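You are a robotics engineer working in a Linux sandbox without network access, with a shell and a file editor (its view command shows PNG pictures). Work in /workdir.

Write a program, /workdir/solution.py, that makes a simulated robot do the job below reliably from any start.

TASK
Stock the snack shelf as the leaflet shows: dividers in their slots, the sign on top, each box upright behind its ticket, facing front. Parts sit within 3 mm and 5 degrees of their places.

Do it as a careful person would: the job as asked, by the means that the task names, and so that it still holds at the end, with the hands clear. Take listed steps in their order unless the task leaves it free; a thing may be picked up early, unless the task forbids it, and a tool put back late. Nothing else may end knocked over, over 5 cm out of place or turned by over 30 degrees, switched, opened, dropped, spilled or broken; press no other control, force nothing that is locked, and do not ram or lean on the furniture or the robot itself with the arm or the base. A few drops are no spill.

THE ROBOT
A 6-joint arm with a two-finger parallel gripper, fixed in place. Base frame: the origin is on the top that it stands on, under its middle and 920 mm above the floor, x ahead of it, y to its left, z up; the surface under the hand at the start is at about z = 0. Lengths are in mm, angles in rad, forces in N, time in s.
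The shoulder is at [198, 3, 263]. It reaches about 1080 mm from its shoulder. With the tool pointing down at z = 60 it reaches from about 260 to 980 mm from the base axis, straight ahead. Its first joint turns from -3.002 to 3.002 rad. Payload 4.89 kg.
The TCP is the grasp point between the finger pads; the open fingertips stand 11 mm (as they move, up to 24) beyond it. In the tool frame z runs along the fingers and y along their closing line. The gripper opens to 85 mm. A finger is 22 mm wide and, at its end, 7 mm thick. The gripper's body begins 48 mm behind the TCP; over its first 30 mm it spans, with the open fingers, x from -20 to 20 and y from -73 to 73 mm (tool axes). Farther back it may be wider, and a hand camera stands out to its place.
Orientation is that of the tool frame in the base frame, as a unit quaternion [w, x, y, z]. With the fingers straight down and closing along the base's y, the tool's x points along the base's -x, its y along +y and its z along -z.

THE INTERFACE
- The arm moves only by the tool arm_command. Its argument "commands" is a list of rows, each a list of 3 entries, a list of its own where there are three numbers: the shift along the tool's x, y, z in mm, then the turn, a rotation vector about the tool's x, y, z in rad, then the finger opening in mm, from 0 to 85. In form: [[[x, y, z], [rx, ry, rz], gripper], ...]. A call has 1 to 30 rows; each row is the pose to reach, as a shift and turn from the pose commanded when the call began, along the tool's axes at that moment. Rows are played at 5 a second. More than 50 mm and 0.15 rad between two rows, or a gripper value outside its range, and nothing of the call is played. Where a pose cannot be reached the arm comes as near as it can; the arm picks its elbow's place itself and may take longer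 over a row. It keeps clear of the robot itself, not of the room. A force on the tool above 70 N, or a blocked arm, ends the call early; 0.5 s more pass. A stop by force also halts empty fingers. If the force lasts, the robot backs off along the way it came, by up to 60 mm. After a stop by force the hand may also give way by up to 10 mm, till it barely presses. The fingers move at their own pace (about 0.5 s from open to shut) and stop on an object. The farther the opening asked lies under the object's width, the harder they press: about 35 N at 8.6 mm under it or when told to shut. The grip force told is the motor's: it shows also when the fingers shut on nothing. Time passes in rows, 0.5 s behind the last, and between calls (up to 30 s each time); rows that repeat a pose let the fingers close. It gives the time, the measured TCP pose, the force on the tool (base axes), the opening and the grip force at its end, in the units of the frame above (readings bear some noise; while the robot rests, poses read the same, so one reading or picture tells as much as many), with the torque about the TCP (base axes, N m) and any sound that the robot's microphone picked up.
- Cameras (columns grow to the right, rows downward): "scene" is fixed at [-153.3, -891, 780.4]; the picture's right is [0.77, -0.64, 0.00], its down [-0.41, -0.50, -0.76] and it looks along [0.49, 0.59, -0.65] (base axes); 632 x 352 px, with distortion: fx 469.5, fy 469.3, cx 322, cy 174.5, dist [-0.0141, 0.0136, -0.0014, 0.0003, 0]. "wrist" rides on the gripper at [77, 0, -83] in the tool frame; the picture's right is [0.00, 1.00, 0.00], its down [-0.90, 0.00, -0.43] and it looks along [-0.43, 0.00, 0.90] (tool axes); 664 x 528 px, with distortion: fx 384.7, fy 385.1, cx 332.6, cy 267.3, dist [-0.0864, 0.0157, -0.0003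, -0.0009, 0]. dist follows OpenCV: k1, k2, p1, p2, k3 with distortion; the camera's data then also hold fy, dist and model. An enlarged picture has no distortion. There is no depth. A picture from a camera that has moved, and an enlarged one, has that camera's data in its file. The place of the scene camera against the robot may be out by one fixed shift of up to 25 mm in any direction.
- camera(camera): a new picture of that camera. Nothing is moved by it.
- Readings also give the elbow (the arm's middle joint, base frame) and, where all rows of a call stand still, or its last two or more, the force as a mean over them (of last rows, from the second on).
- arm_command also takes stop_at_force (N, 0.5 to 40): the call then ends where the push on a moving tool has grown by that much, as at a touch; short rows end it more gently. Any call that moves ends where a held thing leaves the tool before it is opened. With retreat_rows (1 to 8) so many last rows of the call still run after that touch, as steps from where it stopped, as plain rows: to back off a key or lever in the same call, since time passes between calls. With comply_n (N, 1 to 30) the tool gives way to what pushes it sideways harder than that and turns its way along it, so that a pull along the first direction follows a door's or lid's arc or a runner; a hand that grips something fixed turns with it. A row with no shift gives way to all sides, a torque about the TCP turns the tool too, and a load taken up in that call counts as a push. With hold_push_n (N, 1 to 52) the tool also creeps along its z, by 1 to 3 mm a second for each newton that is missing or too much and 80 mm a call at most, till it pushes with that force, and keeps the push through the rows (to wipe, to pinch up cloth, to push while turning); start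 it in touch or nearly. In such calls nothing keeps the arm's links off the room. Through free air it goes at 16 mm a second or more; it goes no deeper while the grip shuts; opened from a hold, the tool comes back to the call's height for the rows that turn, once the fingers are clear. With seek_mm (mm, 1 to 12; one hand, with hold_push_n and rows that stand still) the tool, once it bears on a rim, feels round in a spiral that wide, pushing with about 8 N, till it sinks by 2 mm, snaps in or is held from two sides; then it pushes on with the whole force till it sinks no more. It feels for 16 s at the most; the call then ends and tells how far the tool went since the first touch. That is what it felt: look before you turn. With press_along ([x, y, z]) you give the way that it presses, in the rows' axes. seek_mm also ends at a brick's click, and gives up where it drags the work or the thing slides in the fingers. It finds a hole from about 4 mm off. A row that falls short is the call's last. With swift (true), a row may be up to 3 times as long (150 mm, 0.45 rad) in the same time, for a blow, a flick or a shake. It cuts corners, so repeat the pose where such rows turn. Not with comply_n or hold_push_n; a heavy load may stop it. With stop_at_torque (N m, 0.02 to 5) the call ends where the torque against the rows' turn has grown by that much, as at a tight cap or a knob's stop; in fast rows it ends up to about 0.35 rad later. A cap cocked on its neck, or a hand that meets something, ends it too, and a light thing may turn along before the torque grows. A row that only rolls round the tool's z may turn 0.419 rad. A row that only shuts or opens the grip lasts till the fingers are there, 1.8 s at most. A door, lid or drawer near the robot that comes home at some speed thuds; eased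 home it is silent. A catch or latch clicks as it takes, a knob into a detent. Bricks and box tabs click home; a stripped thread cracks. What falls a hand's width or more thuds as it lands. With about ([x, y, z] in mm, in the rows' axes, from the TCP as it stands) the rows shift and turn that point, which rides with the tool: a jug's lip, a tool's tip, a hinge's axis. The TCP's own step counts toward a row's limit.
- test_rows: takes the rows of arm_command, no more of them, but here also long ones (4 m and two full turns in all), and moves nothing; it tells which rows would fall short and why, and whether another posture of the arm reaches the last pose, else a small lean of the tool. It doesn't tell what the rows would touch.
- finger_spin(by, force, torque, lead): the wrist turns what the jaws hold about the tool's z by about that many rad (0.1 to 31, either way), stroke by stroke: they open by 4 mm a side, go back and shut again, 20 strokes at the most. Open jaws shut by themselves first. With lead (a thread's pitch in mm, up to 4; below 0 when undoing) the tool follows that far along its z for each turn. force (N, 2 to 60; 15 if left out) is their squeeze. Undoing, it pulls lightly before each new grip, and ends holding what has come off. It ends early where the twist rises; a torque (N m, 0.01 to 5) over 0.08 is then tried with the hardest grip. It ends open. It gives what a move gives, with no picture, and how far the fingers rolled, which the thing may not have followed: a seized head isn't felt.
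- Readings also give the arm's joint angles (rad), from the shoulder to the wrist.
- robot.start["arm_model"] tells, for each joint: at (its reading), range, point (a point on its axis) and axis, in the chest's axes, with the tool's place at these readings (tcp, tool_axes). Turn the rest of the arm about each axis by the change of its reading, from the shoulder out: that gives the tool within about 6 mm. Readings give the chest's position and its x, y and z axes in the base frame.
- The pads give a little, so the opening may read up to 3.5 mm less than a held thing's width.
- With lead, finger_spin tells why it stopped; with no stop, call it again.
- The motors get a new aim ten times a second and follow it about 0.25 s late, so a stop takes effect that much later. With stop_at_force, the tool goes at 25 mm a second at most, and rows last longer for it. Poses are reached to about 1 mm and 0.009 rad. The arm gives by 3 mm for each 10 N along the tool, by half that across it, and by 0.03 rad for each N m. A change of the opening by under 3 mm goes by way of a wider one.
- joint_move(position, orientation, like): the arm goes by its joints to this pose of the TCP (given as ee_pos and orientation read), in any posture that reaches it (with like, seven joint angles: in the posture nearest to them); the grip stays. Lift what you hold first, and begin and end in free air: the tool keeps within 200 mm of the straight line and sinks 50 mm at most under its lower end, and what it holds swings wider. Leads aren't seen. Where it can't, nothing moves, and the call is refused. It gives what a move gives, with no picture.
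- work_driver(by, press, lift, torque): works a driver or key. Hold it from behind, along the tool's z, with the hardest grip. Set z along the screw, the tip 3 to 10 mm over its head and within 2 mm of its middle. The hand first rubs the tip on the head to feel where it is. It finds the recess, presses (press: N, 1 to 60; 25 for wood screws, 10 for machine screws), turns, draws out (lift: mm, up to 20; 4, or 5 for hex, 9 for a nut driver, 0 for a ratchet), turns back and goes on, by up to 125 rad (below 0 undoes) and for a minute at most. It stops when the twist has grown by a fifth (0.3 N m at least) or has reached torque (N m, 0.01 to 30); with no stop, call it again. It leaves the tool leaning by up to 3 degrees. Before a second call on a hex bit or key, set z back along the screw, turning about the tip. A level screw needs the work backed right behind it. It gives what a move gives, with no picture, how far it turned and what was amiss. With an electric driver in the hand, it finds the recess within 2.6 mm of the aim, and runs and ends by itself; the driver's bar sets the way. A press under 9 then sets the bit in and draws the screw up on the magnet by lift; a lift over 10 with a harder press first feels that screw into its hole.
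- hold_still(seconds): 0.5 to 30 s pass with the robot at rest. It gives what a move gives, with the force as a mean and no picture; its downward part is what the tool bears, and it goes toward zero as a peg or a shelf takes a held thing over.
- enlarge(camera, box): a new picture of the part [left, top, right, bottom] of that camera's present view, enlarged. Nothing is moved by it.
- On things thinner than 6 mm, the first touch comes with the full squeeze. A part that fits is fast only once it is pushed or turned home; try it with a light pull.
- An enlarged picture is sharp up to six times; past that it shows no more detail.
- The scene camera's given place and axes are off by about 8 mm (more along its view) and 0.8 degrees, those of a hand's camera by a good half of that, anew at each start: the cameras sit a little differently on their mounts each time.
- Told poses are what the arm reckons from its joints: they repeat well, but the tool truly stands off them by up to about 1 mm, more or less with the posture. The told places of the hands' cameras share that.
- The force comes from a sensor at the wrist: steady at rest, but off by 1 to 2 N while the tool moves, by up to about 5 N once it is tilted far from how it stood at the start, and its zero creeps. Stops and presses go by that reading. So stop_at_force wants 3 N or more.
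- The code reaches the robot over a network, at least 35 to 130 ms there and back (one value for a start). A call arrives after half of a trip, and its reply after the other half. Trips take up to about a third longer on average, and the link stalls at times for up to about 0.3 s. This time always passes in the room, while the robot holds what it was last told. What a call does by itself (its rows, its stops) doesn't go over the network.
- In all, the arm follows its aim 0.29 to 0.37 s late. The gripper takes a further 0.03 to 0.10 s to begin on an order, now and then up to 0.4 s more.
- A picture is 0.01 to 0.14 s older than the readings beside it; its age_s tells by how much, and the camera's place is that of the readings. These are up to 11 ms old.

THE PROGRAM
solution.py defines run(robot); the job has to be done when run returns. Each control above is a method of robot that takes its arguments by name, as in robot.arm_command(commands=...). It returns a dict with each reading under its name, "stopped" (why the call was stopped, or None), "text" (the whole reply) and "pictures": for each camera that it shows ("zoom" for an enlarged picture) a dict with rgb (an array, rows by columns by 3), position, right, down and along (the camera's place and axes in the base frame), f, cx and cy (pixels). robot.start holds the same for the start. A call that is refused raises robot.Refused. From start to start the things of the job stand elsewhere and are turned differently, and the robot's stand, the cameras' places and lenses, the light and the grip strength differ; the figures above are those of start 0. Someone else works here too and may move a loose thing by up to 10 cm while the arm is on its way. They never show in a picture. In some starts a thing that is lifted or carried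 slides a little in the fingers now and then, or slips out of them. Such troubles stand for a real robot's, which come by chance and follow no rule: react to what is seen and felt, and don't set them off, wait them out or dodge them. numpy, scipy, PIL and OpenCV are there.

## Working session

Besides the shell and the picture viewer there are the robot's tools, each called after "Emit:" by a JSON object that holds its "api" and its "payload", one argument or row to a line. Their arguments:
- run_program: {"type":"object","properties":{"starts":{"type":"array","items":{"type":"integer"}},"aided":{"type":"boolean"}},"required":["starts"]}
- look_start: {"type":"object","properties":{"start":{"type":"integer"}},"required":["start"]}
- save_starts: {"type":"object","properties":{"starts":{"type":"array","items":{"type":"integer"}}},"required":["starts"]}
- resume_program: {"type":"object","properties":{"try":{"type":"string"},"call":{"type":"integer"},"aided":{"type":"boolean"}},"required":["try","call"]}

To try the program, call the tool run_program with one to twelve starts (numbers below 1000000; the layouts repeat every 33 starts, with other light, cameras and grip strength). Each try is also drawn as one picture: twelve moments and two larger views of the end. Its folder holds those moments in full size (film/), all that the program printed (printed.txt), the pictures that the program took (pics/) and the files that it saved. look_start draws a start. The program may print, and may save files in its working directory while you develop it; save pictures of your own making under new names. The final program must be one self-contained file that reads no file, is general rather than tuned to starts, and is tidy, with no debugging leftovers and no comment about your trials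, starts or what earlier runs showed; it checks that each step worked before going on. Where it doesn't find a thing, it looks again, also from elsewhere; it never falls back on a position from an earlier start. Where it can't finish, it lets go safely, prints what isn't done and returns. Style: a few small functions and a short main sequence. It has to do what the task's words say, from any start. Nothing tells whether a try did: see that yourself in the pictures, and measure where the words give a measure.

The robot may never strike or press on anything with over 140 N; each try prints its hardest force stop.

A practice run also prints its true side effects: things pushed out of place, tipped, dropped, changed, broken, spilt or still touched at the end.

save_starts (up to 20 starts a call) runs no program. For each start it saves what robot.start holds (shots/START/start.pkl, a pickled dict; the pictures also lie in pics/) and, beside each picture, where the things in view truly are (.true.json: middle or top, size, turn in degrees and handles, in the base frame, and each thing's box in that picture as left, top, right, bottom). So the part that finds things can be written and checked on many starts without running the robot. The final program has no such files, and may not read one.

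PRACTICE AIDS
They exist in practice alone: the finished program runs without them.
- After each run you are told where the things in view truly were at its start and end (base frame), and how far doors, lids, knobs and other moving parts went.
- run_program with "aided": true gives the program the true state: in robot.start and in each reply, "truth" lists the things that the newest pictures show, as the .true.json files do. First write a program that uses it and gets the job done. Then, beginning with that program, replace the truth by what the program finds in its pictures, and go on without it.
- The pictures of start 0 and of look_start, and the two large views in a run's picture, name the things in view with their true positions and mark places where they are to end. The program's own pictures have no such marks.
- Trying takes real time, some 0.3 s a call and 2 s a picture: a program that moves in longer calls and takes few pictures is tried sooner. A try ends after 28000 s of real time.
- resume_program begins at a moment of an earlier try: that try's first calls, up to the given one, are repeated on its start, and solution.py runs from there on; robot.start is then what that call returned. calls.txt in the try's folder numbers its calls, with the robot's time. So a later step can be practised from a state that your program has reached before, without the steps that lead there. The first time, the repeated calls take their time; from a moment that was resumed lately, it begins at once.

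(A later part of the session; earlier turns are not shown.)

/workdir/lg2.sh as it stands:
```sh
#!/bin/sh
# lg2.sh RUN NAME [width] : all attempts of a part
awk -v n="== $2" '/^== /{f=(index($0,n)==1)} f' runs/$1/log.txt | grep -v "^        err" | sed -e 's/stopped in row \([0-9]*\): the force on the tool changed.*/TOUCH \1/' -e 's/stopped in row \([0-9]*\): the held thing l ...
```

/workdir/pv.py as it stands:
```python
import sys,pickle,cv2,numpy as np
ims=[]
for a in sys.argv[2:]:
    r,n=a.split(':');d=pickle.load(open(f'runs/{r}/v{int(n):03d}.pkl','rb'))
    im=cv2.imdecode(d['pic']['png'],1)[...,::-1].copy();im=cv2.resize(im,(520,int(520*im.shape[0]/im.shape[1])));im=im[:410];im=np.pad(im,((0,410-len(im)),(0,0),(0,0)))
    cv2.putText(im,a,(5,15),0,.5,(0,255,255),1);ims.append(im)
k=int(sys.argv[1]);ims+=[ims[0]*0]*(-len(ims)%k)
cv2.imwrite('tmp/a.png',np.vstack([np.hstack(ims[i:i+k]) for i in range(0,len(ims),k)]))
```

Emit:
{"api": "run_program", "payload": {
  "starts": [133,158,144,145,146,148,149,151,156,159,160,161],
  "aided": true
}}

```text
start 133: the program ran to its end; ended at 776 s after 520 calls; force stops 0; side effects: none; picture: runs/064_start133/film.png
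truly, at the start (base frame, mm): stepped snack shelf middle [277.0, 185.0, 56.0], turned -49.0 degrees; gummy box middle [-52.0, 458.0, 34.0], turned -40.0 degrees; shelf divider middle [3.0, 409.0, 30.0], turned -42.0 degrees; mint box middle [89.0, 428.0, 39.0], turned -41.0 degrees; shelf divider middle [25.0, 389.0, 30.0], turned -42.0 degrees; shelf divider middle [502.0, -96.0, 30.0], turned -43.0 degrees; fig roll box middle [514.0, -8.0, 41.0], turned -46.0 degrees; shelf divider middle [480.0, -75.0, 30.0], turned -43.0 degrees; almond box middle [598.0, -85.0, 38.0], turned -42.0 degrees; pretzel box middle [69.0, 557.0, 54.0], turned 150.0 degrees; shelf divider middle [47.0, 368.0, 30.0], turned -42.0 degrees; wafer box middle [-2.0, 493.0, 52.0], turned -71.0 degrees; shelf divider middle [70.0, 348.0, 30.0], turned -42.0 degrees; cocoa box middle [646.0, -32.0, 56.0], turned -41.0 degrees; shelf divider middle [458.0, -55.0, 30.0], turned -43.0 degrees; oat box middle [557.0, -146.0, 50.0], turned -41.0 degrees
truly, at the end (base frame, mm): stepped snack shelf middle [277.0, 185.0, 56.0], turned -49.0 degrees; gummy box middle [125.0, 277.0, 52.0], turned -50.0 degrees; shelf divider middle [146.0, 255.0, 34.0], turned -50.0 degrees; mint box middle [174.0, 222.0, 57.0], turned -49.0 degrees; shelf divider middle [202.0, 189.0, 34.0], turned -49.0 degrees; toffee box middle [227.0, 160.0, 55.0], turned -50.0 degrees; shelf divider middle [225.0, 277.0, 90.0], turned 131.0 degrees; fig roll box middle [283.0, 96.0, 59.0], turned -49.0 degrees; shelf divider middle [274.0, 221.0, 90.0], turned -50.0 degrees; almond box middle [339.0, 28.0, 56.0], turned -50.0 degrees; pretzel box middle [194.0, 314.0, 128.0], turned -49.0 degrees; shelf divider middle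 [314.0, 59.0, 34.0], turned -50.0 degrees; wafer box middle [251.0, 250.0, 126.0], turned -49.0 degrees; shelf divider middle [250.0, 132.0, 34.0], turned -49.0 degrees; cocoa box middle [300.0, 191.0, 130.0], turned -50.0 degrees; shelf divider middle [326.0, 160.0, 90.0], turned -49.0 degrees
Not done: []

start 158: the program ran to its end; ended at 746 s after 494 calls; force stops 0; side effects: none; picture: runs/064_start158/film.png
truly, at the start (base frame, mm): stepped snack shelf middle [288.0, 182.0, 56.0], turned -51.0 degrees; gummy box middle [-31.0, 442.0, 34.0], turned -158.0 degrees; shelf divider middle [-5.0, 409.0, 30.0], turned -49.0 degrees; mint box middle [95.0, 422.0, 39.0], turned 133.0 degrees; shelf divider middle [15.0, 386.0, 30.0], turned -49.0 degrees; toffee box middle [138.0, 465.0, 37.0], turned -47.0 degrees; shelf divider middle [511.0, -119.0, 30.0], turned -43.0 degrees; fig roll box middle [523.0, -31.0, 41.0], turned -46.0 degrees; shelf divider middle [490.0, -98.0, 30.0], turned -43.0 degrees; almond box middle [607.0, -109.0, 38.0], turned -42.0 degrees; pretzel box middle [63.0, 551.0, 54.0], turned -50.0 degrees; shelf divider middle [34.0, 364.0, 30.0], turned -49.0 degrees; wafer box middle [9.0, 504.0, 52.0], turned -52.0 degrees; shelf divider middle [54.0, 341.0, 30.0], turned -49.0 degrees; cocoa box middle [656.0, -56.0, 56.0], turned -41.0 degrees; shelf divider middle [468.0, -78.0, 30.0], turned -43.0 degrees
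truly, at the end (base frame, mm): stepped snack shelf middle [288.0, 182.0, 56.0], turned -51.0 degrees; gummy box middle [137.0, 277.0, 52.0], turned -51.0 degrees; shelf divider middle [158.0, 254.0, 34.0], turned -51.0 degrees; mint box middle [186.0, 221.0, 57.0], turned -50.0 degrees; shelf divider middle [261.0, 130.0, 34.0], turned -51.0 degrees; toffee box middle [237.0, 158.0, 55.0], turned -51.0 degrees; shelf divider middle [238.0, 275.0, 90.0], turned -50.0 degrees; fig roll box middle [290.0, 92.0, 59.0], turned -50.0 degrees; shelf divider middle [286.0, 219.0, 90.0], turned -50.0 degrees; almond box middle [347.0, 23.0, 56.0], turned -50.0 degrees; pretzel box middle [208.0, 312.0, 128.0], turned -51.0 degrees; shelf divider middle [214.0, 187.0, 34.0], turned -50.0 degrees; wafer box middle [262.0, 247.0, 126.0], turned -51.0 degrees; shelf divider middle [322.0, 55.0, 34.0], turned -51.0 degrees; cocoa box middle [312.0, 186.0, 130.0], turned -51.0 degrees; shelf divider middle [337.0, 156.0, 90.0], turned -50.0 degrees
Not done: []

start 144: the program ran to its end; ended at 814 s after 510 calls; force stops 0; side effects: none; picture: runs/064_start144/film.png
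truly, at the start (base frame, mm): stepped snack shelf middle [340.0, 30.0, 56.0], turned -90.0 degrees; gummy box middle [275.0, 466.0, 34.0], turned -9.0 degrees; shelf divider middle [250.0, 407.0, 30.0], turned -99.0 degrees; mint box middle [313.0, 345.0, 39.0], turned -98.0 degrees; shelf divider middle [246.0, 377.0, 30.0], turned -99.0 degrees; toffee box middle [384.0, 333.0, 37.0], turned -97.0 degrees; shelf divider middle [291.0, -307.0, 30.0], turned -89.0 degrees; fig roll box middle [363.0, -255.0, 41.0], turned -92.0 degrees; shelf divider middle [291.0, -277.0, 30.0], turned -89.0 degrees; almond box middle [364.0, -369.0, 38.0], turned -88.0 degrees; pretzel box middle [403.0, 446.0, 54.0], turned -100.0 degrees; shelf divider middle [241.0, 348.0, 30.0], turned -99.0 degrees; wafer box middle [332.0, 457.0, 52.0], turned -102.0 degrees; shelf divider middle [236.0, 318.0, 30.0], turned -99.0 degrees; cocoa box middle [436.0, -368.0, 56.0], turned -87.0 degrees; shelf divider middle [291.0, -247.0, 30.0], turned -89.0 degrees
truly, at the end (base frame, mm): stepped snack shelf middle [339.0, 29.0, 56.0], turned -91.0 degrees; gummy box middle [285.0, 199.0, 52.0], turned -91.0 degrees; shelf divider middle [284.0, -90.0, 34.0], turned 89.0 degrees; mint box middle [287.0, 126.0, 57.0], turned -91.0 degrees; shelf divider middle [359.0, -22.0, 90.0], turned -91.0 degrees; toffee box middle [284.0, 45.0, 55.0], turned -91.0 degrees; shelf divider middle [286.0, 168.0, 34.0], turned -91.0 degrees; fig roll box middle [284.0, -43.0, 59.0], turned -91.0 degrees; shelf divider middle [284.0, 81.0, 34.0], turned -91.0 degrees; almond box middle [282.0, -129.0, 56.0], turned -91.0 degrees; pretzel box middle [362.0, 182.0, 128.0], turned -91.0 degrees; shelf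 divider middle [360.0, 59.0, 90.0], turned -91.0 degrees; wafer box middle [360.0, 95.0, 126.0], turned -91.0 degrees; shelf divider middle [283.0, 7.0, 34.0], turned -90.0 degrees; cocoa box middle [360.0, 19.0, 130.0], turned -91.0 degrees; shelf divider middle [358.0, -85.0, 90.0], turned -91.0 degrees
Not done: []

start 145: the program ran to its end; ended at 784 s after 495 calls; force stops 0; side effects: none; picture: runs/064_start145/film.png
truly, at the start (base frame, mm): stepped snack shelf middle [369.0, -22.0, 56.0], turned -94.0 degrees; gummy box middle [216.0, 399.0, 34.0], turned -77.0 degrees; shelf divider middle [231.0, 327.0, 30.0], turned -79.0 degrees; mint box middle [311.0, 290.0, 39.0], turned -78.0 degrees; shelf divider middle [236.0, 297.0, 30.0], turned -79.0 degrees; toffee box middle [382.0, 304.0, 37.0], turned -77.0 degrees; shelf divider middle [279.0, -362.0, 30.0], turned -89.0 degrees; fig roll box middle [351.0, -310.0, 41.0], turned -92.0 degrees; shelf divider middle [279.0, -332.0, 30.0], turned -89.0 degrees; almond box middle [352.0, -424.0, 38.0], turned -88.0 degrees; pretzel box middle [381.0, 406.0, 54.0], turned -84.0 degrees; shelf divider middle [242.0, 268.0, 30.0], turned -79.0 degrees; wafer box middle [289.0, 402.0, 52.0], turned -82.0 degrees; shelf divider middle [248.0, 238.0, 30.0], turned -79.0 degrees; cocoa box middle [424.0, -423.0, 56.0], turned -87.0 degrees; shelf divider middle [279.0, -302.0, 30.0], turned -89.0 degrees
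truly, at the end (base frame, mm): stepped snack shelf middle [369.0, -22.0, 56.0], turned -94.0 degrees; gummy box middle [327.0, 151.0, 52.0], turned -94.0 degrees; shelf divider middle [312.0, -41.0, 34.0], turned -94.0 degrees; mint box middle [323.0, 76.0, 57.0], turned -94.0 degrees; shelf divider middle [319.0, 34.0, 34.0], turned -95.0 degrees; toffee box middle [316.0, -3.0, 55.0], turned -94.0 degrees; shelf divider middle [382.0, -137.0, 90.0], turned -94.0 degrees; fig roll box middle [309.0, -89.0, 59.0], turned -95.0 degrees; shelf divider middle [397.0, 80.0, 90.0], turned -94.0 degrees; almond box middle [303.0, -176.0, 56.0], turned -94.0 degrees; pretzel box middle [402.0, 128.0, 128.0], turned -94.0 degrees; shelf divider middle [326.0, 120.0, 34.0], turned -94.0 degrees; wafer box middle [397.0, 43.0, 126.0], turned -94.0 degrees; shelf divider middle [305.0, -137.0, 34.0], turned -94.0 degrees; cocoa box middle [389.0, -34.0, 130.0], turned -95.0 degrees; shelf divider middle [392.0, 6.0, 90.0], turned -94.0 degrees
Not done: []

start 146: the program ran to its end; ended at 947 s after 636 calls; force stops 0; side effects: none; picture: runs/064_start146/film.png
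truly, at the start (base frame, mm): stepped snack shelf middle [345.0, 28.0, 56.0], turned -85.0 degrees; gummy box middle [268.0, 432.0, 34.0], turned 164.0 degrees; shelf divider middle [270.0, 380.0, 30.0], turned -94.0 degrees; mint box middle [339.0, 325.0, 39.0], turned -93.0 degrees; shelf divider middle [268.0, 351.0, 30.0], turned -94.0 degrees; toffee box middle [410.0, 320.0, 37.0], turned -92.0 degrees; shelf divider middle [279.0, -338.0, 30.0], turned -93.0 degrees; fig roll box middle [335.0, -306.0, 41.0], turned 86.0 degrees; shelf divider middle [280.0, -308.0, 30.0], turned -93.0 degrees; almond box middle [348.0, -405.0, 38.0], turned -92.0 degrees; pretzel box middle [418.0, 434.0, 54.0], turned -95.0 degrees; shelf divider middle [266.0, 321.0, 30.0], turned -94.0 degrees; wafer box middle [346.0, 439.0, 52.0], turned -97.0 degrees; shelf divider middle [264.0, 291.0, 30.0], turned -94.0 degrees; cocoa box middle [419.0, -408.0, 56.0], turned -91.0 degrees; shelf divider middle [282.0, -278.0, 30.0], turned -93.0 degrees
truly, at the end (base frame, mm): stepped snack shelf middle [345.0, 28.0, 56.0], turned -85.0 degrees; gummy box middle [485.0, 95.0, 15.0], turned 1.0 degrees; shelf divider middle [278.0, 159.0, 34.0], turned -85.0 degrees; mint box middle [283.0, 117.0, 57.0], turned -85.0 degrees; shelf divider middle [292.0, 0.0, 34.0], turned -85.0 degrees; toffee box middle [290.0, 38.0, 55.0], turned -85.0 degrees; shelf divider middle [356.0, 133.0, 90.0], turned -85.0 degrees; fig roll box middle [298.0, -49.0, 59.0], turned -85.0 degrees; shelf divider middle [363.0, 59.0, 90.0], turned -85.0 degrees; almond box middle [305.0, -137.0, 56.0], turned -85.0 degrees; pretzel box middle [353.0, 181.0, 128.0], turned -85.0 degrees; shelf divider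 middle [287.0, 74.0, 34.0], turned -85.0 degrees; wafer box middle [360.0, 96.0, 126.0], turned -85.0 degrees; shelf divider middle [302.0, -97.0, 34.0], turned 95.0 degrees; cocoa box middle [366.0, 17.0, 130.0], turned -85.0 degrees; shelf divider middle [376.0, -84.0, 90.0], turned -85.0 degrees
gummies: it does not go in
gummies: it is not where it was seen
gummies: stopped in row 8: the held thing left the tool; the commanded pose is now the measured one
gummies: stopped in row 13: the arm was blocked (forearm on something outside); the commanded pose is now the measured one
Not done: ['gummies']

start 148: the program ran to its end; ended at 763 s after 500 calls; force stops 0; side effects: none; picture: runs/064_start148/film.png
truly, at the start (base frame, mm): stepped snack shelf middle [344.0, 34.0, 56.0], turned -82.0 degrees; gummy box middle [302.0, 484.0, 34.0], turned -95.0 degrees; shelf divider middle [293.0, 411.0, 30.0], turned -97.0 degrees; mint box middle [358.0, 351.0, 39.0], turned -96.0 degrees; shelf divider middle [289.0, 381.0, 30.0], turned -97.0 degrees; toffee box middle [441.0, 322.0, 37.0], turned 55.0 degrees; shelf divider middle [280.0, -316.0, 30.0], turned -88.0 degrees; fig roll box middle [350.0, -262.0, 41.0], turned -91.0 degrees; shelf divider middle [279.0, -286.0, 30.0], turned -88.0 degrees; almond box middle [354.0, -376.0, 38.0], turned -87.0 degrees; pretzel box middle [443.0, 456.0, 54.0], turned -98.0 degrees; shelf divider middle [285.0, 351.0, 30.0], turned -97.0 degrees; wafer box middle [372.0, 464.0, 52.0], turned -100.0 degrees; shelf divider middle [282.0, 321.0, 30.0], turned -97.0 degrees; cocoa box middle [426.0, -374.0, 56.0], turned -86.0 degrees; shelf divider middle [278.0, -256.0, 30.0], turned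 -88.0 degrees
truly, at the end (base frame, mm): stepped snack shelf middle [344.0, 34.0, 56.0], turned -82.0 degrees; gummy box middle [265.0, 193.0, 52.0], turned -81.0 degrees; shelf divider middle [271.0, 163.0, 34.0], turned -82.0 degrees; mint box middle [276.0, 119.0, 57.0], turned -81.0 degrees; shelf divider middle [361.0, 66.0, 90.0], turned -82.0 degrees; toffee box middle [287.0, 40.0, 55.0], turned -82.0 degrees; shelf divider middle [307.0, -92.0, 34.0], turned -82.0 degrees; fig roll box middle [300.0, -45.0, 59.0], turned -81.0 degrees; shelf divider middle [294.0, 3.0, 34.0], turned -82.0 degrees; almond box middle [314.0, -132.0, 56.0], turned -82.0 degrees; pretzel box middle [341.0, 188.0, 128.0], turned -82.0 degrees; shelf divider middle [349.0, 140.0, 90.0], turned -82.0 degrees; wafer box middle [355.0, 103.0, 126.0], turned -82.0 degrees; shelf divider middle [373.0, -14.0, 90.0], turned -82.0 degrees; cocoa box middle [366.0, 27.0, 130.0], turned -82.0 degrees; shelf divider middle [284.0, 77.0, 34.0], turned -82.0 degrees
Not done: []

start 149: the program ran to its end; ended at 798 s after 516 calls; force stops 0; side effects: none; picture: runs/064_start149/film.png
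truly, at the start (base frame, mm): stepped snack shelf middle [364.0, 26.0, 56.0], turned -84.0 degrees; gummy box middle [234.0, 468.0, 34.0], turned -84.0 degrees; shelf divider middle [239.0, 394.0, 30.0], turned -86.0 degrees; mint box middle [314.0, 348.0, 39.0], turned -85.0 degrees; shelf divider middle [240.0, 364.0, 30.0], turned -86.0 degrees; toffee box middle [385.0, 352.0, 37.0], turned -84.0 degrees; shelf divider middle [293.0, -335.0, 30.0], turned -89.0 degrees; fig roll box middle [364.0, -282.0, 41.0], turned -92.0 degrees; shelf divider middle [292.0, -305.0, 30.0], turned -89.0 degrees; almond box middle [367.0, -396.0, 38.0], turned -88.0 degrees; pretzel box middle [378.0, 466.0, 54.0], turned -87.0 degrees; shelf divider middle [242.0, 334.0, 30.0], turned -86.0 degrees; wafer box middle [319.0, 469.0, 52.0], turned 112.0 degrees; shelf divider middle [244.0, 304.0, 30.0], turned -86.0 degrees; cocoa box middle [439.0, -395.0, 56.0], turned -87.0 degrees; shelf divider middle [292.0, -275.0, 30.0], turned -89.0 degrees
truly, at the end (base frame, mm): stepped snack shelf middle [364.0, 26.0, 56.0], turned -84.0 degrees; gummy box middle [292.0, 188.0, 52.0], turned -84.0 degrees; shelf divider middle [321.0, -98.0, 34.0], turned 96.0 degrees; mint box middle [299.0, 115.0, 57.0], turned -84.0 degrees; shelf divider middle [304.0, 72.0, 34.0], turned -84.0 degrees; toffee box middle [307.0, 37.0, 55.0], turned -84.0 degrees; shelf divider middle [295.0, 158.0, 34.0], turned 96.0 degrees; fig roll box middle [316.0, -50.0, 59.0], turned -85.0 degrees; shelf divider middle [395.0, -85.0, 90.0], turned -84.0 degrees; almond box middle [325.0, -139.0, 56.0], turned -84.0 degrees; pretzel box middle [369.0, 179.0, 128.0], turned -84.0 degrees; shelf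 divider middle [374.0, 132.0, 90.0], turned -84.0 degrees; wafer box middle [378.0, 97.0, 126.0], turned -84.0 degrees; shelf divider middle [311.0, -2.0, 34.0], turned -84.0 degrees; cocoa box middle [385.0, 17.0, 130.0], turned -85.0 degrees; shelf divider middle [389.0, -23.0, 90.0], turned -84.0 degrees
Not done: []

start 151: the program ran to its end; ended at 754 s after 526 calls; force stops 0; side effects: none; picture: runs/064_start151/film.png
truly, at the start (base frame, mm): stepped snack shelf middle [383.0, 18.0, 56.0], turned -93.0 degrees; gummy box middle [218.0, 434.0, 34.0], turned 24.0 degrees; shelf divider middle [229.0, 383.0, 30.0], turned -83.0 degrees; mint box middle [307.0, 341.0, 39.0], turned -82.0 degrees; shelf divider middle [233.0, 353.0, 30.0], turned -83.0 degrees; toffee box middle [378.0, 350.0, 37.0], turned -81.0 degrees; shelf divider middle [292.0, -320.0, 30.0], turned -90.0 degrees; fig roll box middle [364.0, -269.0, 41.0], turned -93.0 degrees; shelf divider middle [292.0, -290.0, 30.0], turned -90.0 degrees; almond box middle [364.0, -383.0, 38.0], turned -89.0 degrees; pretzel box middle [365.0, 463.0, 54.0], turned -84.0 degrees; shelf divider middle [237.0, 323.0, 30.0], turned -83.0 degrees; wafer box middle [293.0, 454.0, 52.0], turned -86.0 degrees; shelf divider middle [240.0, 294.0, 30.0], turned -83.0 degrees; cocoa box middle [436.0, -383.0, 56.0], turned -88.0 degrees; shelf divider middle [292.0, -260.0, 30.0], turned -90.0 degrees
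truly, at the end (base frame, mm): stepped snack shelf middle [383.0, 18.0, 56.0], turned -93.0 degrees; gummy box middle [338.0, 189.0, 52.0], turned -94.0 degrees; shelf divider middle [333.0, 72.0, 34.0], turned -93.0 degrees; mint box middle [334.0, 115.0, 57.0], turned -93.0 degrees; shelf divider middle [321.0, -98.0, 34.0], turned -93.0 degrees; toffee box middle [330.0, 36.0, 55.0], turned -93.0 degrees; shelf divider middle [400.0, -35.0, 90.0], turned 87.0 degrees; fig roll box middle [324.0, -49.0, 59.0], turned -93.0 degrees; shelf divider middle [338.0, 159.0, 34.0], turned 87.0 degrees; almond box middle [319.0, -140.0, 56.0], turned -93.0 degrees; pretzel box middle [413.0, 169.0, 128.0], turned -93.0 degrees; shelf divider middle [397.0, -97.0, 90.0], turned -94.0 degrees; wafer box middle [408.0, 84.0, 126.0], turned -93.0 degrees; shelf divider middle [327.0, -2.0, 34.0], turned -93.0 degrees; cocoa box middle [403.0, 6.0, 130.0], turned -93.0 degrees; shelf divider middle [406.0, 46.0, 90.0], turned -93.0 degrees
fig rolls: it left the fingers
Not done: []

start 156: the program ran to its end; ended at 734 s after 472 calls; force stops 0; side effects: none; picture: runs/064_start156/film.png
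truly, at the start (base frame, mm): stepped snack shelf middle [371.0, 29.0, 56.0], turned -95.0 degrees; shelf divider middle [261.0, 395.0, 30.0], turned -85.0 degrees; mint box middle [337.0, 351.0, 39.0], turned -84.0 degrees; shelf divider middle [263.0, 365.0, 30.0], turned -85.0 degrees; toffee box middle [409.0, 358.0, 37.0], turned -83.0 degrees; shelf divider middle [285.0, -343.0, 30.0], turned -88.0 degrees; fig roll box middle [356.0, -290.0, 41.0], turned -91.0 degrees; shelf divider middle [285.0, -313.0, 30.0], turned -88.0 degrees; almond box middle [375.0, -399.0, 38.0], turned -101.0 degrees; pretzel box middle [398.0, 471.0, 54.0], turned -86.0 degrees; shelf divider middle [266.0, 336.0, 30.0], turned -85.0 degrees; wafer box middle [310.0, 476.0, 52.0], turned -106.0 degrees; shelf divider middle [269.0, 306.0, 30.0], turned -85.0 degrees; cocoa box middle [431.0, -402.0, 56.0], turned -86.0 degrees; shelf divider middle [284.0, -283.0, 30.0], turned -88.0 degrees; oat box middle [287.0, -417.0, 50.0], turned -86.0 degrees
truly, at the end (base frame, mm): stepped snack shelf middle [371.0, 29.0, 56.0], turned -95.0 degrees; gummy box middle [331.0, 203.0, 52.0], turned -95.0 degrees; shelf divider middle [314.0, 11.0, 34.0], turned -96.0 degrees; mint box middle [326.0, 129.0, 57.0], turned -95.0 degrees; shelf divider middle [320.0, 86.0, 34.0], turned -95.0 degrees; toffee box middle [319.0, 48.0, 55.0], turned -96.0 degrees; shelf divider middle [400.0, 131.0, 90.0], turned -95.0 degrees; fig roll box middle [310.0, -38.0, 59.0], turned -95.0 degrees; shelf divider middle [387.0, -24.0, 90.0], turned -95.0 degrees; almond box middle [302.0, -126.0, 56.0], turned -95.0 degrees; pretzel box middle [406.0, 179.0, 128.0], turned -95.0 degrees; shelf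 divider middle [305.0, -85.0, 34.0], turned -95.0 degrees; wafer box middle [397.0, 94.0, 126.0], turned -95.0 degrees; shelf divider middle [329.0, 171.0, 34.0], turned -95.0 degrees; cocoa box middle [390.0, 16.0, 130.0], turned -95.0 degrees; shelf divider middle [381.0, -86.0, 90.0], turned -95.0 degrees
Not done: []

start 159: the program ran to its end; ended at 751 s after 508 calls; force stops 0; side effects: none; picture: runs/064_start159/film.png
truly, at the start (base frame, mm): stepped snack shelf middle [351.0, -26.0, 56.0], turned -83.0 degrees; gummy box middle [249.0, 397.0, 34.0], turned -77.0 degrees; shelf divider middle [262.0, 324.0, 30.0], turned -79.0 degrees; mint box middle [343.0, 288.0, 39.0], turned -78.0 degrees; shelf divider middle [268.0, 295.0, 30.0], turned -79.0 degrees; toffee box middle [415.0, 284.0, 37.0], turned 42.0 degrees; shelf divider middle [272.0, -377.0, 30.0], turned -92.0 degrees; fig roll box middle [346.0, -328.0, 41.0], turned -95.0 degrees; shelf divider middle [273.0, -347.0, 30.0], turned -92.0 degrees; almond box middle [342.0, -442.0, 38.0], turned -91.0 degrees; pretzel box middle [392.0, 413.0, 54.0], turned -80.0 degrees; shelf divider middle [273.0, 265.0, 30.0], turned -79.0 degrees; wafer box middle [325.0, 386.0, 52.0], turned -162.0 degrees; shelf divider middle [279.0, 236.0, 30.0], turned -79.0 degrees; cocoa box middle [414.0, -445.0, 56.0], turned -90.0 degrees; shelf divider middle [274.0, -317.0, 30.0], turned -92.0 degrees
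truly, at the end (base frame, mm): stepped snack shelf middle [351.0, -26.0, 56.0], turned -83.0 degrees; gummy box middle [274.0, 136.0, 52.0], turned -83.0 degrees; shelf divider middle [312.0, -151.0, 34.0], turned 97.0 degrees; mint box middle [284.0, 62.0, 57.0], turned -83.0 degrees; shelf divider middle [290.0, 19.0, 34.0], turned -83.0 degrees; toffee box middle [294.0, -17.0, 55.0], turned -83.0 degrees; shelf divider middle [377.0, -74.0, 90.0], turned -83.0 degrees; fig roll box middle [304.0, -104.0, 59.0], turned -83.0 degrees; shelf divider middle [358.0, 80.0, 90.0], turned -83.0 degrees; almond box middle [315.0, -192.0, 56.0], turned -83.0 degrees; pretzel box middle [352.0, 128.0, 128.0], turned -83.0 degrees; shelf divider middle [279.0, 105.0, 34.0], turned -83.0 degrees; wafer box middle [363.0, 43.0, 126.0], turned -83.0 degrees; shelf divider middle [386.0, -136.0, 90.0], turned -83.0 degrees; cocoa box middle [372.0, -34.0, 130.0], turned -83.0 degrees; shelf divider middle [368.0, 6.0, 90.0], turned -83.0 degrees
Not done: []

start 160: the program ran to its end; ended at 853 s after 555 calls; force stops 0; side effects: none; picture: runs/064_start160/film.png
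truly, at the start (base frame, mm): stepped snack shelf middle [341.0, 26.0, 56.0], turned -89.0 degrees; gummy box middle [245.0, 481.0, 34.0], turned -93.0 degrees; shelf divider middle [238.0, 407.0, 30.0], turned -95.0 degrees; mint box middle [305.0, 350.0, 39.0], turned -94.0 degrees; shelf divider middle [235.0, 377.0, 30.0], turned -95.0 degrees; toffee box middle [379.0, 359.0, 37.0], turned 173.0 degrees; shelf divider middle [283.0, -334.0, 30.0], turned -85.0 degrees; fig roll box middle [350.0, -277.0, 41.0], turned -88.0 degrees; shelf divider middle [281.0, -304.0, 30.0], turned -85.0 degrees; almond box middle [360.0, -391.0, 38.0], turned -84.0 degrees; pretzel box middle [388.0, 456.0, 54.0], turned -96.0 degrees; shelf divider middle [232.0, 348.0, 30.0], turned -95.0 degrees; wafer box middle [307.0, 474.0, 52.0], turned 175.0 degrees; cocoa box middle [432.0, -385.0, 56.0], turned -83.0 degrees; shelf divider middle [278.0, -275.0, 30.0], turned -85.0 degrees; oat box middle [289.0, -408.0, 50.0], turned -83.0 degrees
truly, at the end (base frame, mm): stepped snack shelf middle [341.0, 26.0, 56.0], turned -89.0 degrees; gummy box middle [281.0, 193.0, 52.0], turned -89.0 degrees; shelf divider middle [284.0, 163.0, 34.0], turned -89.0 degrees; mint box middle [284.0, 121.0, 57.0], turned -89.0 degrees; shelf divider middle [286.0, 2.0, 34.0], turned -89.0 degrees; toffee box middle [284.0, 41.0, 55.0], turned -89.0 degrees; shelf divider middle [359.0, 130.0, 90.0], turned -89.0 degrees; fig roll box middle [286.0, -48.0, 59.0], turned -89.0 degrees; shelf divider middle [360.0, 56.0, 90.0], turned -89.0 degrees; almond box middle [287.0, -135.0, 56.0], turned -89.0 degrees; pretzel box middle [357.0, 180.0, 128.0], turned -89.0 degrees; shelf divider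 middle [285.0, 76.0, 34.0], turned -89.0 degrees; wafer box middle [360.0, 93.0, 126.0], turned -89.0 degrees; shelf divider middle [287.0, -95.0, 34.0], turned 91.0 degrees; cocoa box middle [361.0, 14.0, 130.0], turned -89.0 degrees; shelf divider middle [364.0, -88.0, 90.0], turned -89.0 degrees
gummies: it is not in its place
gummies: there is no way to take it
Not done: []

start 161: the program ran to its end; ended at 736 s after 486 calls; force stops 0; side effects: none; picture: runs/064_start161/film.png
truly, at the start (base frame, mm): stepped snack shelf middle [361.0, 32.0, 56.0], turned -96.0 degrees; gummy box middle [260.0, 465.0, 34.0], turned -81.0 degrees; shelf divider middle [269.0, 392.0, 30.0], turned -83.0 degrees; mint box middle [346.0, 350.0, 39.0], turned -82.0 degrees; shelf divider middle [272.0, 362.0, 30.0], turned -83.0 degrees; toffee box middle [418.0, 359.0, 37.0], turned -81.0 degrees; shelf divider middle [277.0, -337.0, 30.0], turned -87.0 degrees; fig roll box middle [346.0, -282.0, 41.0], turned -90.0 degrees; shelf divider middle [275.0, -307.0, 30.0], turned -87.0 degrees; almond box middle [353.0, -396.0, 38.0], turned -86.0 degrees; pretzel box middle [404.0, 472.0, 54.0], turned -84.0 degrees; shelf divider middle [276.0, 332.0, 30.0], turned -83.0 degrees; wafer box middle [333.0, 463.0, 52.0], turned -86.0 degrees; shelf divider middle [280.0, 302.0, 30.0], turned -83.0 degrees; cocoa box middle [425.0, -392.0, 56.0], turned -85.0 degrees; shelf divider middle [274.0, -277.0, 30.0], turned -87.0 degrees
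truly, at the end (base frame, mm): stepped snack shelf middle [361.0, 32.0, 56.0], turned -96.0 degrees; gummy box middle [323.0, 208.0, 52.0], turned -96.0 degrees; shelf divider middle [305.0, 15.0, 34.0], turned -96.0 degrees; mint box middle [316.0, 134.0, 57.0], turned -96.0 degrees; shelf divider middle [312.0, 89.0, 34.0], turned -96.0 degrees; toffee box middle [308.0, 52.0, 55.0], turned -96.0 degrees; shelf divider middle [392.0, 134.0, 90.0], turned -97.0 degrees; fig roll box middle [300.0, -33.0, 59.0], turned -96.0 degrees; shelf divider middle [377.0, -21.0, 90.0], turned -96.0 degrees; almond box middle [290.0, -119.0, 56.0], turned -96.0 degrees; pretzel box middle [397.0, 182.0, 128.0], turned -96.0 degrees; shelf divider middle [294.0, -81.0, 34.0], turned -96.0 degrees; wafer box middle [389.0, 95.0, 126.0], turned -96.0 degrees; shelf divider middle [321.0, 175.0, 34.0], turned -96.0 degrees; cocoa box middle [380.0, 20.0, 130.0], turned -96.0 degrees; shelf divider middle [370.0, -83.0, 90.0], turned -96.0 degrees
Not done: []
```

```bash
cd /workdir; python3 rep.py 064 | cut -c1-600
```

```text
064_start133 | fd1 T1 flip | fd4 v42 miss(1,-0,3 p-0) | sign flip SEEK[-0.7, 1.4, 0.2] miss(-2,1,0 p-0) ver[-0.6  2.6 -0.1] | wafers T9 flip LEFT LEFT | oats v65 hold(-0,-4,-0 m104) hold(0,-4,-0 m71) | gummie flip LEFT LEFT shelf[-1.6  0.5]0.77 | toffee v85 hold(-4,3,2 m92) miss(-4,-0,3 p2) | almond v95 hold(-2,2,2 m88) miss(-3,-0,3 p2) flip | ['END real 1296 cpu 73'] 
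   unseen ['back divider 4', 'sign', 'cheese bites'] off: []
   boxes mean [-0.12  0.79  0.  ] sd [0.41 0.89 0.  ]
064_start144 | bd1 flip SEEK[-0.7, 3.1, -1.2] tugT miss(-1,3,23 p-0) | bd3 v22 SEEK[0.3, -3.1, -0.4] tugF SEEK[1.5, -1.5, -0.4] tugT miss(2,-3,13 p3) | sign v46 SEEK[-0.7, 0.4, -25.1] ver[-0.1 -3.8 -0.1] | oats v65 hold(0,-7,0 m105) hold(0,-7,0 m77) | almond v95 hold(-1,-6,-1 m121) hold(-2,-5,-1 m85) flip | ['END real 1425 cpu 70'] 
   unseen ['back divider 1', 'sign', 'oats', 'cheese bites'] off: [('mints', [-1.7, 1.6, 0.0], 0, 0)]
   boxes mean [-0.72  0.23  0.  ] sd [0.93 0.86 0.  ]
064_start145 | sign flip ver[-2.3 -3.3  0. ] | almond v95 flip | ['END real 1284 cpu 71'] 
   unseen ['back divider 3', 'sign', 'oats', 'cheese bites'] off: [('wafers', [-0.3, 2.7, 0.0], 0, 0)]
   boxes mean [-0.43  0.87  0.  ] sd [0.53 0.86 0.  ]
064_start146 | fd2 v34 SEEK[1.2, -0.1, -0.1] miss(2,0,4 p1) | sign flip SEEK[2.3, 0.0, -0.4] tugT miss(1,2,19 p0) ver[0.5 3.  0.1] | cocoa v60 ver[ 2.4  0.1 -0.2] | gummie v75 LEFT hold(3,5,-4 m69) miss(2,-0,5 p-4) hold(29,-18,-12 m11) miss(0,3,27 p0) hold(30,-16,55 m32) hold(9,-39,20 m1) miss(-0,4,26 p-0) hold(10,-52,-15 m1) hold(11,-33,7 m0) miss(0,2,26 p-0) !!it does not go in hold(11,-33,2 m1) hold(14,-53,-23 m2) miss(0,-0,11 p0) hold(14,-52,-23 m2) hold(16,-39,1 m1) miss(-0,1,8 p0) hold(15,-41,10 m1) hold(21,-38,17 m1) miss(-0,1,6 p-0) hold(22,-36,23 m1) hold(7,-33,15 m0) | gummie flip si
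   unseen ['back divider 3', 'sign', 'oats', 'cheese bites'] off: [('gummies', [114.6, 200.1, -37.0], 86, 90), ('front divider 1', [1.5, -0.5, 0.0], 0, 3)]
   boxes mean [0.55 0.68 0.  ] sd [0.73 0.48 0.  ]
064_start148 | sign flip ver[-4.9  3.5  0.1] | wafers T10 hold(3,-1,-1 m50) miss(3,-0,-0 p-1) | toffee v85 sight[ 1. -0. -4.] | almond v95 flip | ['END real 1263 cpu 71'] 
   unseen ['back divider 4', 'sign', 'oats', 'cheese bites'] off: []
   boxes mean [-0.11 -0.04  0.  ] sd [0.49 0.65 0.  ]
064_start149 | gummie flip shelf[1.6 0.1]0.78 LEFT hold(-0,0,0 m16) | almond v95 flip | ['END real 1283 cpu 74'] 
   unseen ['back divider 2', 'sign', 'oats', 'cheese bites'] off: [('wafers', [-2.7, 0.5, 0.0], 0, 0), ('toffee', [-2.5, -0.9, 0.0], 0, 0), ('back divider 1', [-0.6, -0.0, 0.0], 0, 3)]
   boxes mean [-0.59 -0.47  0.  ] sd [1.23 0.54 0.  ]
064_start151 | gummie v75 hold(-2,3,2 m73) miss(-2,0,2 p2) | mints v80 hold(-2,1,1 m104) | fig ro v90 hold(0,1,0 m9) !!it left the fingers | fig ro flip found(88,30,74)(323.9-49.695.6|-93.3) | ['END real 1309 cpu 77'] 
   unseen ['back divider 1', 'sign', 'oats', 'cheese bites'] off: []
   boxes mean [-0.01  0.3   0.  ] sd [0.93 0.39 0.  ]
064_start156 | sign flip ver[-0.1  3.2  0.1] | cocoa v60 hold(-0,-3,-0 m106) hold(-0,-3,-0 m64) | almond v95 hold(-1,-3,1 m57) flip | ['END real 1259 cpu 73'] 
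   unseen ['back divider 2', 'sign', 'cheese bites'] off: []
   boxes mean [-0.24  0.34  0.  ] sd [0.63 0.74 0.  ]
064_start158 | fd1 T2 flip | fd4 v42 sight[ 0. -4. -1.] | sign flip ver[-0.2 -2.8  0.1] | wafers T4 flip sight[-4. -1.  0.] shelf[-2.1  0.1]0.68 | cocoa flip shelf[ 1.5 -0.7]0.71 | gummie T2 flip sight[ 1. -4. -1.] | mints v80 sight[3. 2. 1.] | toffee v85 sight[-3. -1. -0.] hold(-2,2,2 m87) miss(-2,0,3 p2) | almond v95 hold(-2,2,2 m77) miss(-2,-0,3 p2) flip | ['END real 1251 cpu 77'] 
   unseen ['back divider 4', 'sign', 'oats', 'cheese bites'] off: []
   boxes mean [0.1  0.03 0.  ] sd [0.6  0.84 0.  ]
064_start159 | sign flip ver[ 0.8 -3.2  0.1] | wafers v55 sight[-1. -2. -3.] | oats v65 hold(1,-1,-0 m34) | cheese v70 sight[-2.  0. -3.] | toffee v85 ver[-2.5  0.5  0.2] | fig ro v90 sight[-3.  0. -2.] | almond flip ver[ 4.4  0.  -0.3] notin | ['END real 1252 cpu 71'] 
   unseen ['front divider 3', 'sign', 'oats', 'cheese bites'] off: []
   boxes mean [-0.73 -0.76  0.  ] sd [0.68 0.68 0.  ]
064_start160 | bd2 v18 SEEK[1.6, 1.5, -0.1] tugT miss(2,2,20 p1) | sign v46 ver[0.1 3.4 0. ] | wafers flip T2 | oats v65 hold(-3,-4,2 m46) miss(-3,1,1 p2) | gummie flip notin notin !!it is not in its place | gummie flip T16 found(54,30,60)(279.1193.483.0|-89.0) !!there is no way to take it | toffee v95 hold(-3,2,2 m72) miss(-3,-0,2 p2) | ['END real 1375 cpu 90'] 
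   unseen ['back divider 3', 'sign', 'cheese bites'] off: [('pretzels', [-1.7, -1.7, 0.0], 0, 0), ('gummies', [1.1, -2.4, 0.0], 0, 0), ('toffee', [-2.0, -1.9, 0.0], 0, 0)]
   boxes mean [-0.27 -1.14  0.  ] sd [1.26 0.88 0.  ]
064_start161 | toffee flip hold(-0,-6,-0 m148) hold(-1,-6,0 m95) | almond v95 hold(-1,-11,-1 m110) hold(2,-15,-4 m75) miss(2,0,-4 p-2) flip | ['END real 1243 cpu 73'] 
   unseen ['back divider 2', 'sign', 'oats', 'cheese bites'] off: [('gummies', [-2.0, -1.4, 0.0], 0, 0), ('almonds', [-2.5, -0.0, 0.0], 0, 0)]
   boxes mean [-1.06 -0.06  0.  ] sd [1.07 0.72 0.  ]
```

```bash
cd /workdir; ./lg2.sh 064_start146 gummies 170 | grep -v "test:" | head -90
```

```text
== gummies (269.4 431.0 64.0 | 164.2) real 1055 cpu 61
 plan flip False cost 10.4 span 30 lean 7 tilt 10 tip [ 2.3 -0. -26.1] final True at (269.4 431.0 64.0 | 164.2)
 #384 n=24 t=588 [271.5, 430.2, 146.5] F [0.5, 0.0, 0.4] w 59.9 0.0 
 #385 view 75
 fit sightings [ 0.4 -0.6 -0.6] 0.80 [ 0.4 -0.6 -0.6] 0.80
 fit top [-0. 0.1 -0.2] support 0.87
 #386 n=2 t=589 [271.2, 431.7, 146.7] F [0.2, 0.1, 0.3] w 44.0 0.1 
 #387 n=19 t=594 [270.5, 431.2, 61.0] F [0.2, -0.3, 0.2] w 44.0 0.1 
 #388 n=3 t=595 [270.6, 431.3, 61.4] F [0.3, -0.8, 3.0] w 26.9 3.0 
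 SQUEEZE 27.6 26.9 3.0 None
 #389 view 76
 held truth - belief [-1.3 0.3 -0.1] 164.0 0
 #390 n=5 t=597 [270.2, 430.9, 86.0] F [0.2, 0.0, -1.0] w 26.9 2.2 
 #393 n=22 t=602 [268.0, 191.1, 172.1] F [0.2, 0.5, 0.2] w 26.9 2.3 
 #394 view 77
 held truth - belief [-0.4 0.1 -0. ] -85.0 7
 TRUTH gummy box [268.0, 432.0, 34.0] 164.0 -> [271.0, 190.0, 145.0] -85.0 7
 fit check_hold [-0. 0. -0.] marks 95
 fit track_shelf [-0.3 0.6 -0. -0. -0. 0. ] support 0.78 (345.7 27.3 -0.4 | -85.0)
 #395 n=11 t=606 [268.9, 191.6, 130.7] F [-0.3, 0.3, -0.1] w 26.9 2.6 
 #396 n=15 t=610 [268.1, 191.9, 80.1] F [-0.7, 0.3, 0.2] w 28.3 2.2 LEFT 15
 #397 view 78
 held truth - belief [-0.5 0.3 1. ] -85.0 6
 TRUTH gummy box [271.0, 190.0, 145.0] -85.0 -> [271.0, 191.0, 54.0] -85.0 6
 fit check_hold [ 2.7 5.2 -4.2] marks 69
 lower miss [ 2.4 -0.3 5.1 -0.1 -4.4 0.1] False
 #399 n=6 t=612 [269.0, 194.5, 167.7] F [-0.1, 0.2, 0.4] w 28.0 0.9 
 #400 view 79
 held truth - belief [-0.2 5.9 -4.5] -84.0 8
 TRUTH gummy box [271.0, 191.0, 54.0] -85.0 -> [272.0, 196.0, 141.0] -84.0 8
 fit check_hold [ 0.1 0.9 -0.2] marks 86
 fit track_shelf [ 0.1 -0.2 -0.1 0. -0. 0. ] support 0.77 (345.5 27.2 -0.5 | -85.0)
 #401 n=14 t=616 [268.0, 193.1, 129.2] F [-0.5, -0.2, 1.6] w 28.0 1.2 
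 #402 n=15 t=618 [267.6, 192.6, 106.1] F [0.2, 0.4, 0.5] w 28.0 1.5 TOUCH 9
 #403 view 80
 held truth - belief [ 1. -5.4 -0.9] -73.0 56
 TRUTH gummy box [272.0, 196.0, 141.0] -84.0 -> [272.0, 186.0, 79.0] -73.0 56
 fit check_hold [ 29.4 -17.9 -12.1] marks 11
 lower miss [ 0.3 2.7 26.6 0.1 0.1 0.1] False
 #405 n=6 t=620 [268.9, 191.9, 171.6] F [0.0, 0.2, 0.0] w 28.0 1.1 
 #406 view 81
 held truth - belief [ 0.9 -5.6 -1.4] -74.0 56
 TRUTH gummy box [272.0, 186.0, 79.0] -73.0 -> [273.0, 185.0, 144.0] -74.0 56
 fit check_hold [ 30.4 -15.5 54.8] marks 32
 fit track_shelf [-0.1 0.2 -0.1 0. -0. -0. ] support 0.75 (345.7 27.3 -0.6 | -85.0)
 #407 n=25 t=627 [269.0, 201.8, 171.2] F [-0.8, 1.6, 0.8] w 28.0 1.5 
 #408 n=25 t=632 [268.5, 211.1, 171.6] F [-1.6, 2.7, 1.1] w 28.0 1.1 
 #409 n=25 t=638 [268.1, 219.5, 147.8] F [-2.0, 2.3, 1.0] w 28.0 1.0 
 #410 n=8 t=640 [267.5, 218.8, 114.5] F [-2.7, 1.7, 1.9] w 28.0 1.4 
 #411 n=15 t=643 [268.2, 219.1, 91.0] F [-3.1, 0.9, 1.1] w 28.0 0.8 TOUCH 9
 #412 view 82
 held truth - belief [ 0.8 -5.5 -3.8] -76.0 56
 TRUTH gummy box [273.0, 185.0, 144.0] -74.0 -> [273.0, 185.0, 76.0] -76.0 56
 fit check_hold [ 8.8 -39.2 19.5] marks 1
 lower miss [-0.1 3.5 26.5 0.1 -0.1 0.1] False
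 #414 n=6 t=645 [268.1, 219.0, 156.6] F [-1.9, 2.4, 1.1] w 28.0 1.6 
 #415 view 83
 held truth - belief [ 0.1 -4.5 -4.2] -76.0 58
 TRUTH gummy box [273.0, 185.0, 76.0] -76.0 -> [272.0, 186.0, 141.0] -76.0 58
 fit check_hold [ 10. -52. -14.8] marks 1
 fit track_shelf [ 0.9 -0.4 -0. 0. -0. -0.1] support 0.67 (345.4 26.3 -0.6 | -85.1)
 #416 n=11 t=648 [268.3, 219.3, 114.1] F [-1.9, 2.2, 1.2] w 28.0 1.2 
 #417 n=15 t=651 [267.2, 218.9, 90.4] F [-2.8, 1.9, 1.7] w 28.0 0.9 TOUCH 9
 #418 view 84
 held truth - belief [ 0.1 -5.2 -3.3] -76.0 57
 TRUTH gummy box [272.0, 186.0, 141.0] -76.0 -> [271.0, 185.0, 76.0] -76.0 57
 fit check_hold [ 11.1 -33.1 7.4] marks 0
 lower miss [ 0.5 2.2 26.2 0.1 -0.5 -0.2] False
!! TROUBLE gummies it does not go in
 #420 n=20 t=656 [540.4, 115.3, 72.4] F [-2.4, 2.5, 1.1] w 28.0 0.8 
 #421 view 85
 held truth - belief [ 0.1 -4.6 -4. ] -86.0 57
 TRUTH gummy box [271.0, 185.0, 76.0] -76.0 -> [543.0, 82.0, 57.0] -86.0 57
 fit check_hold [ 11. -33.3 1.6] marks 1
 #422 n=6 t=658 [538.9, 112.8, 91.1] F [-2.1, 2.1, 0.2] w 28.0 0.9 
 #423 n=15 t=662 [539.0, 112.7, 52.6] F [-2.5, 2.7, 1.4] w 28.0 1.0 TOUCH 13
 #424 view 86
 held truth - belief [ 0.6 -5. -0.1] -86.0 58
 TRUTH gummy box [543.0, 82.0, 57.0] -86.0 -> [542.0, 79.0, 41.0] -86.0 58
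 fit check_hold [ 13.5 -52.8 -22.8] marks 2
 lower miss [ 0.1 -0.1 11.1 0.4 0.2 0. ] False
 #426 n=9 t=664 [539.4, 112.7, 73.8] F [-1.5, 2.4, 0.5] w 28.0 1.2 
 #427 view 87
 held truth - belief [ 0.3 -5. -0.5] -87.0 58
 TRUTH gummy box [542.0, 79.0, 41.0] -86.0 -> [542.0, 79.0, 62.0] -87.0 58
 fit check_hold [ 13.9 -51.8 -23.3] marks 2
 #428 n=6 t=667 [538.7, 111.2, 91.3] F [-2.2, 2.0, 0.7] w 28.0 1.3 
 #429 n=15 t=670 [539.7, 111.6, 49.8] F [-1.3, 2.3, 0.8] w 28.0 1.0 TOUCH 14
 #430 view 88
 held truth - belief [ 0. -5.9 2.6] -85.0 58
```

```bash
cd /workdir; python3 pv.py 3 064_start146:76 064_start146:77 064_start146:78 064_start146:79 064_start146:81 064_start146:82
```

```text
(no output)
```

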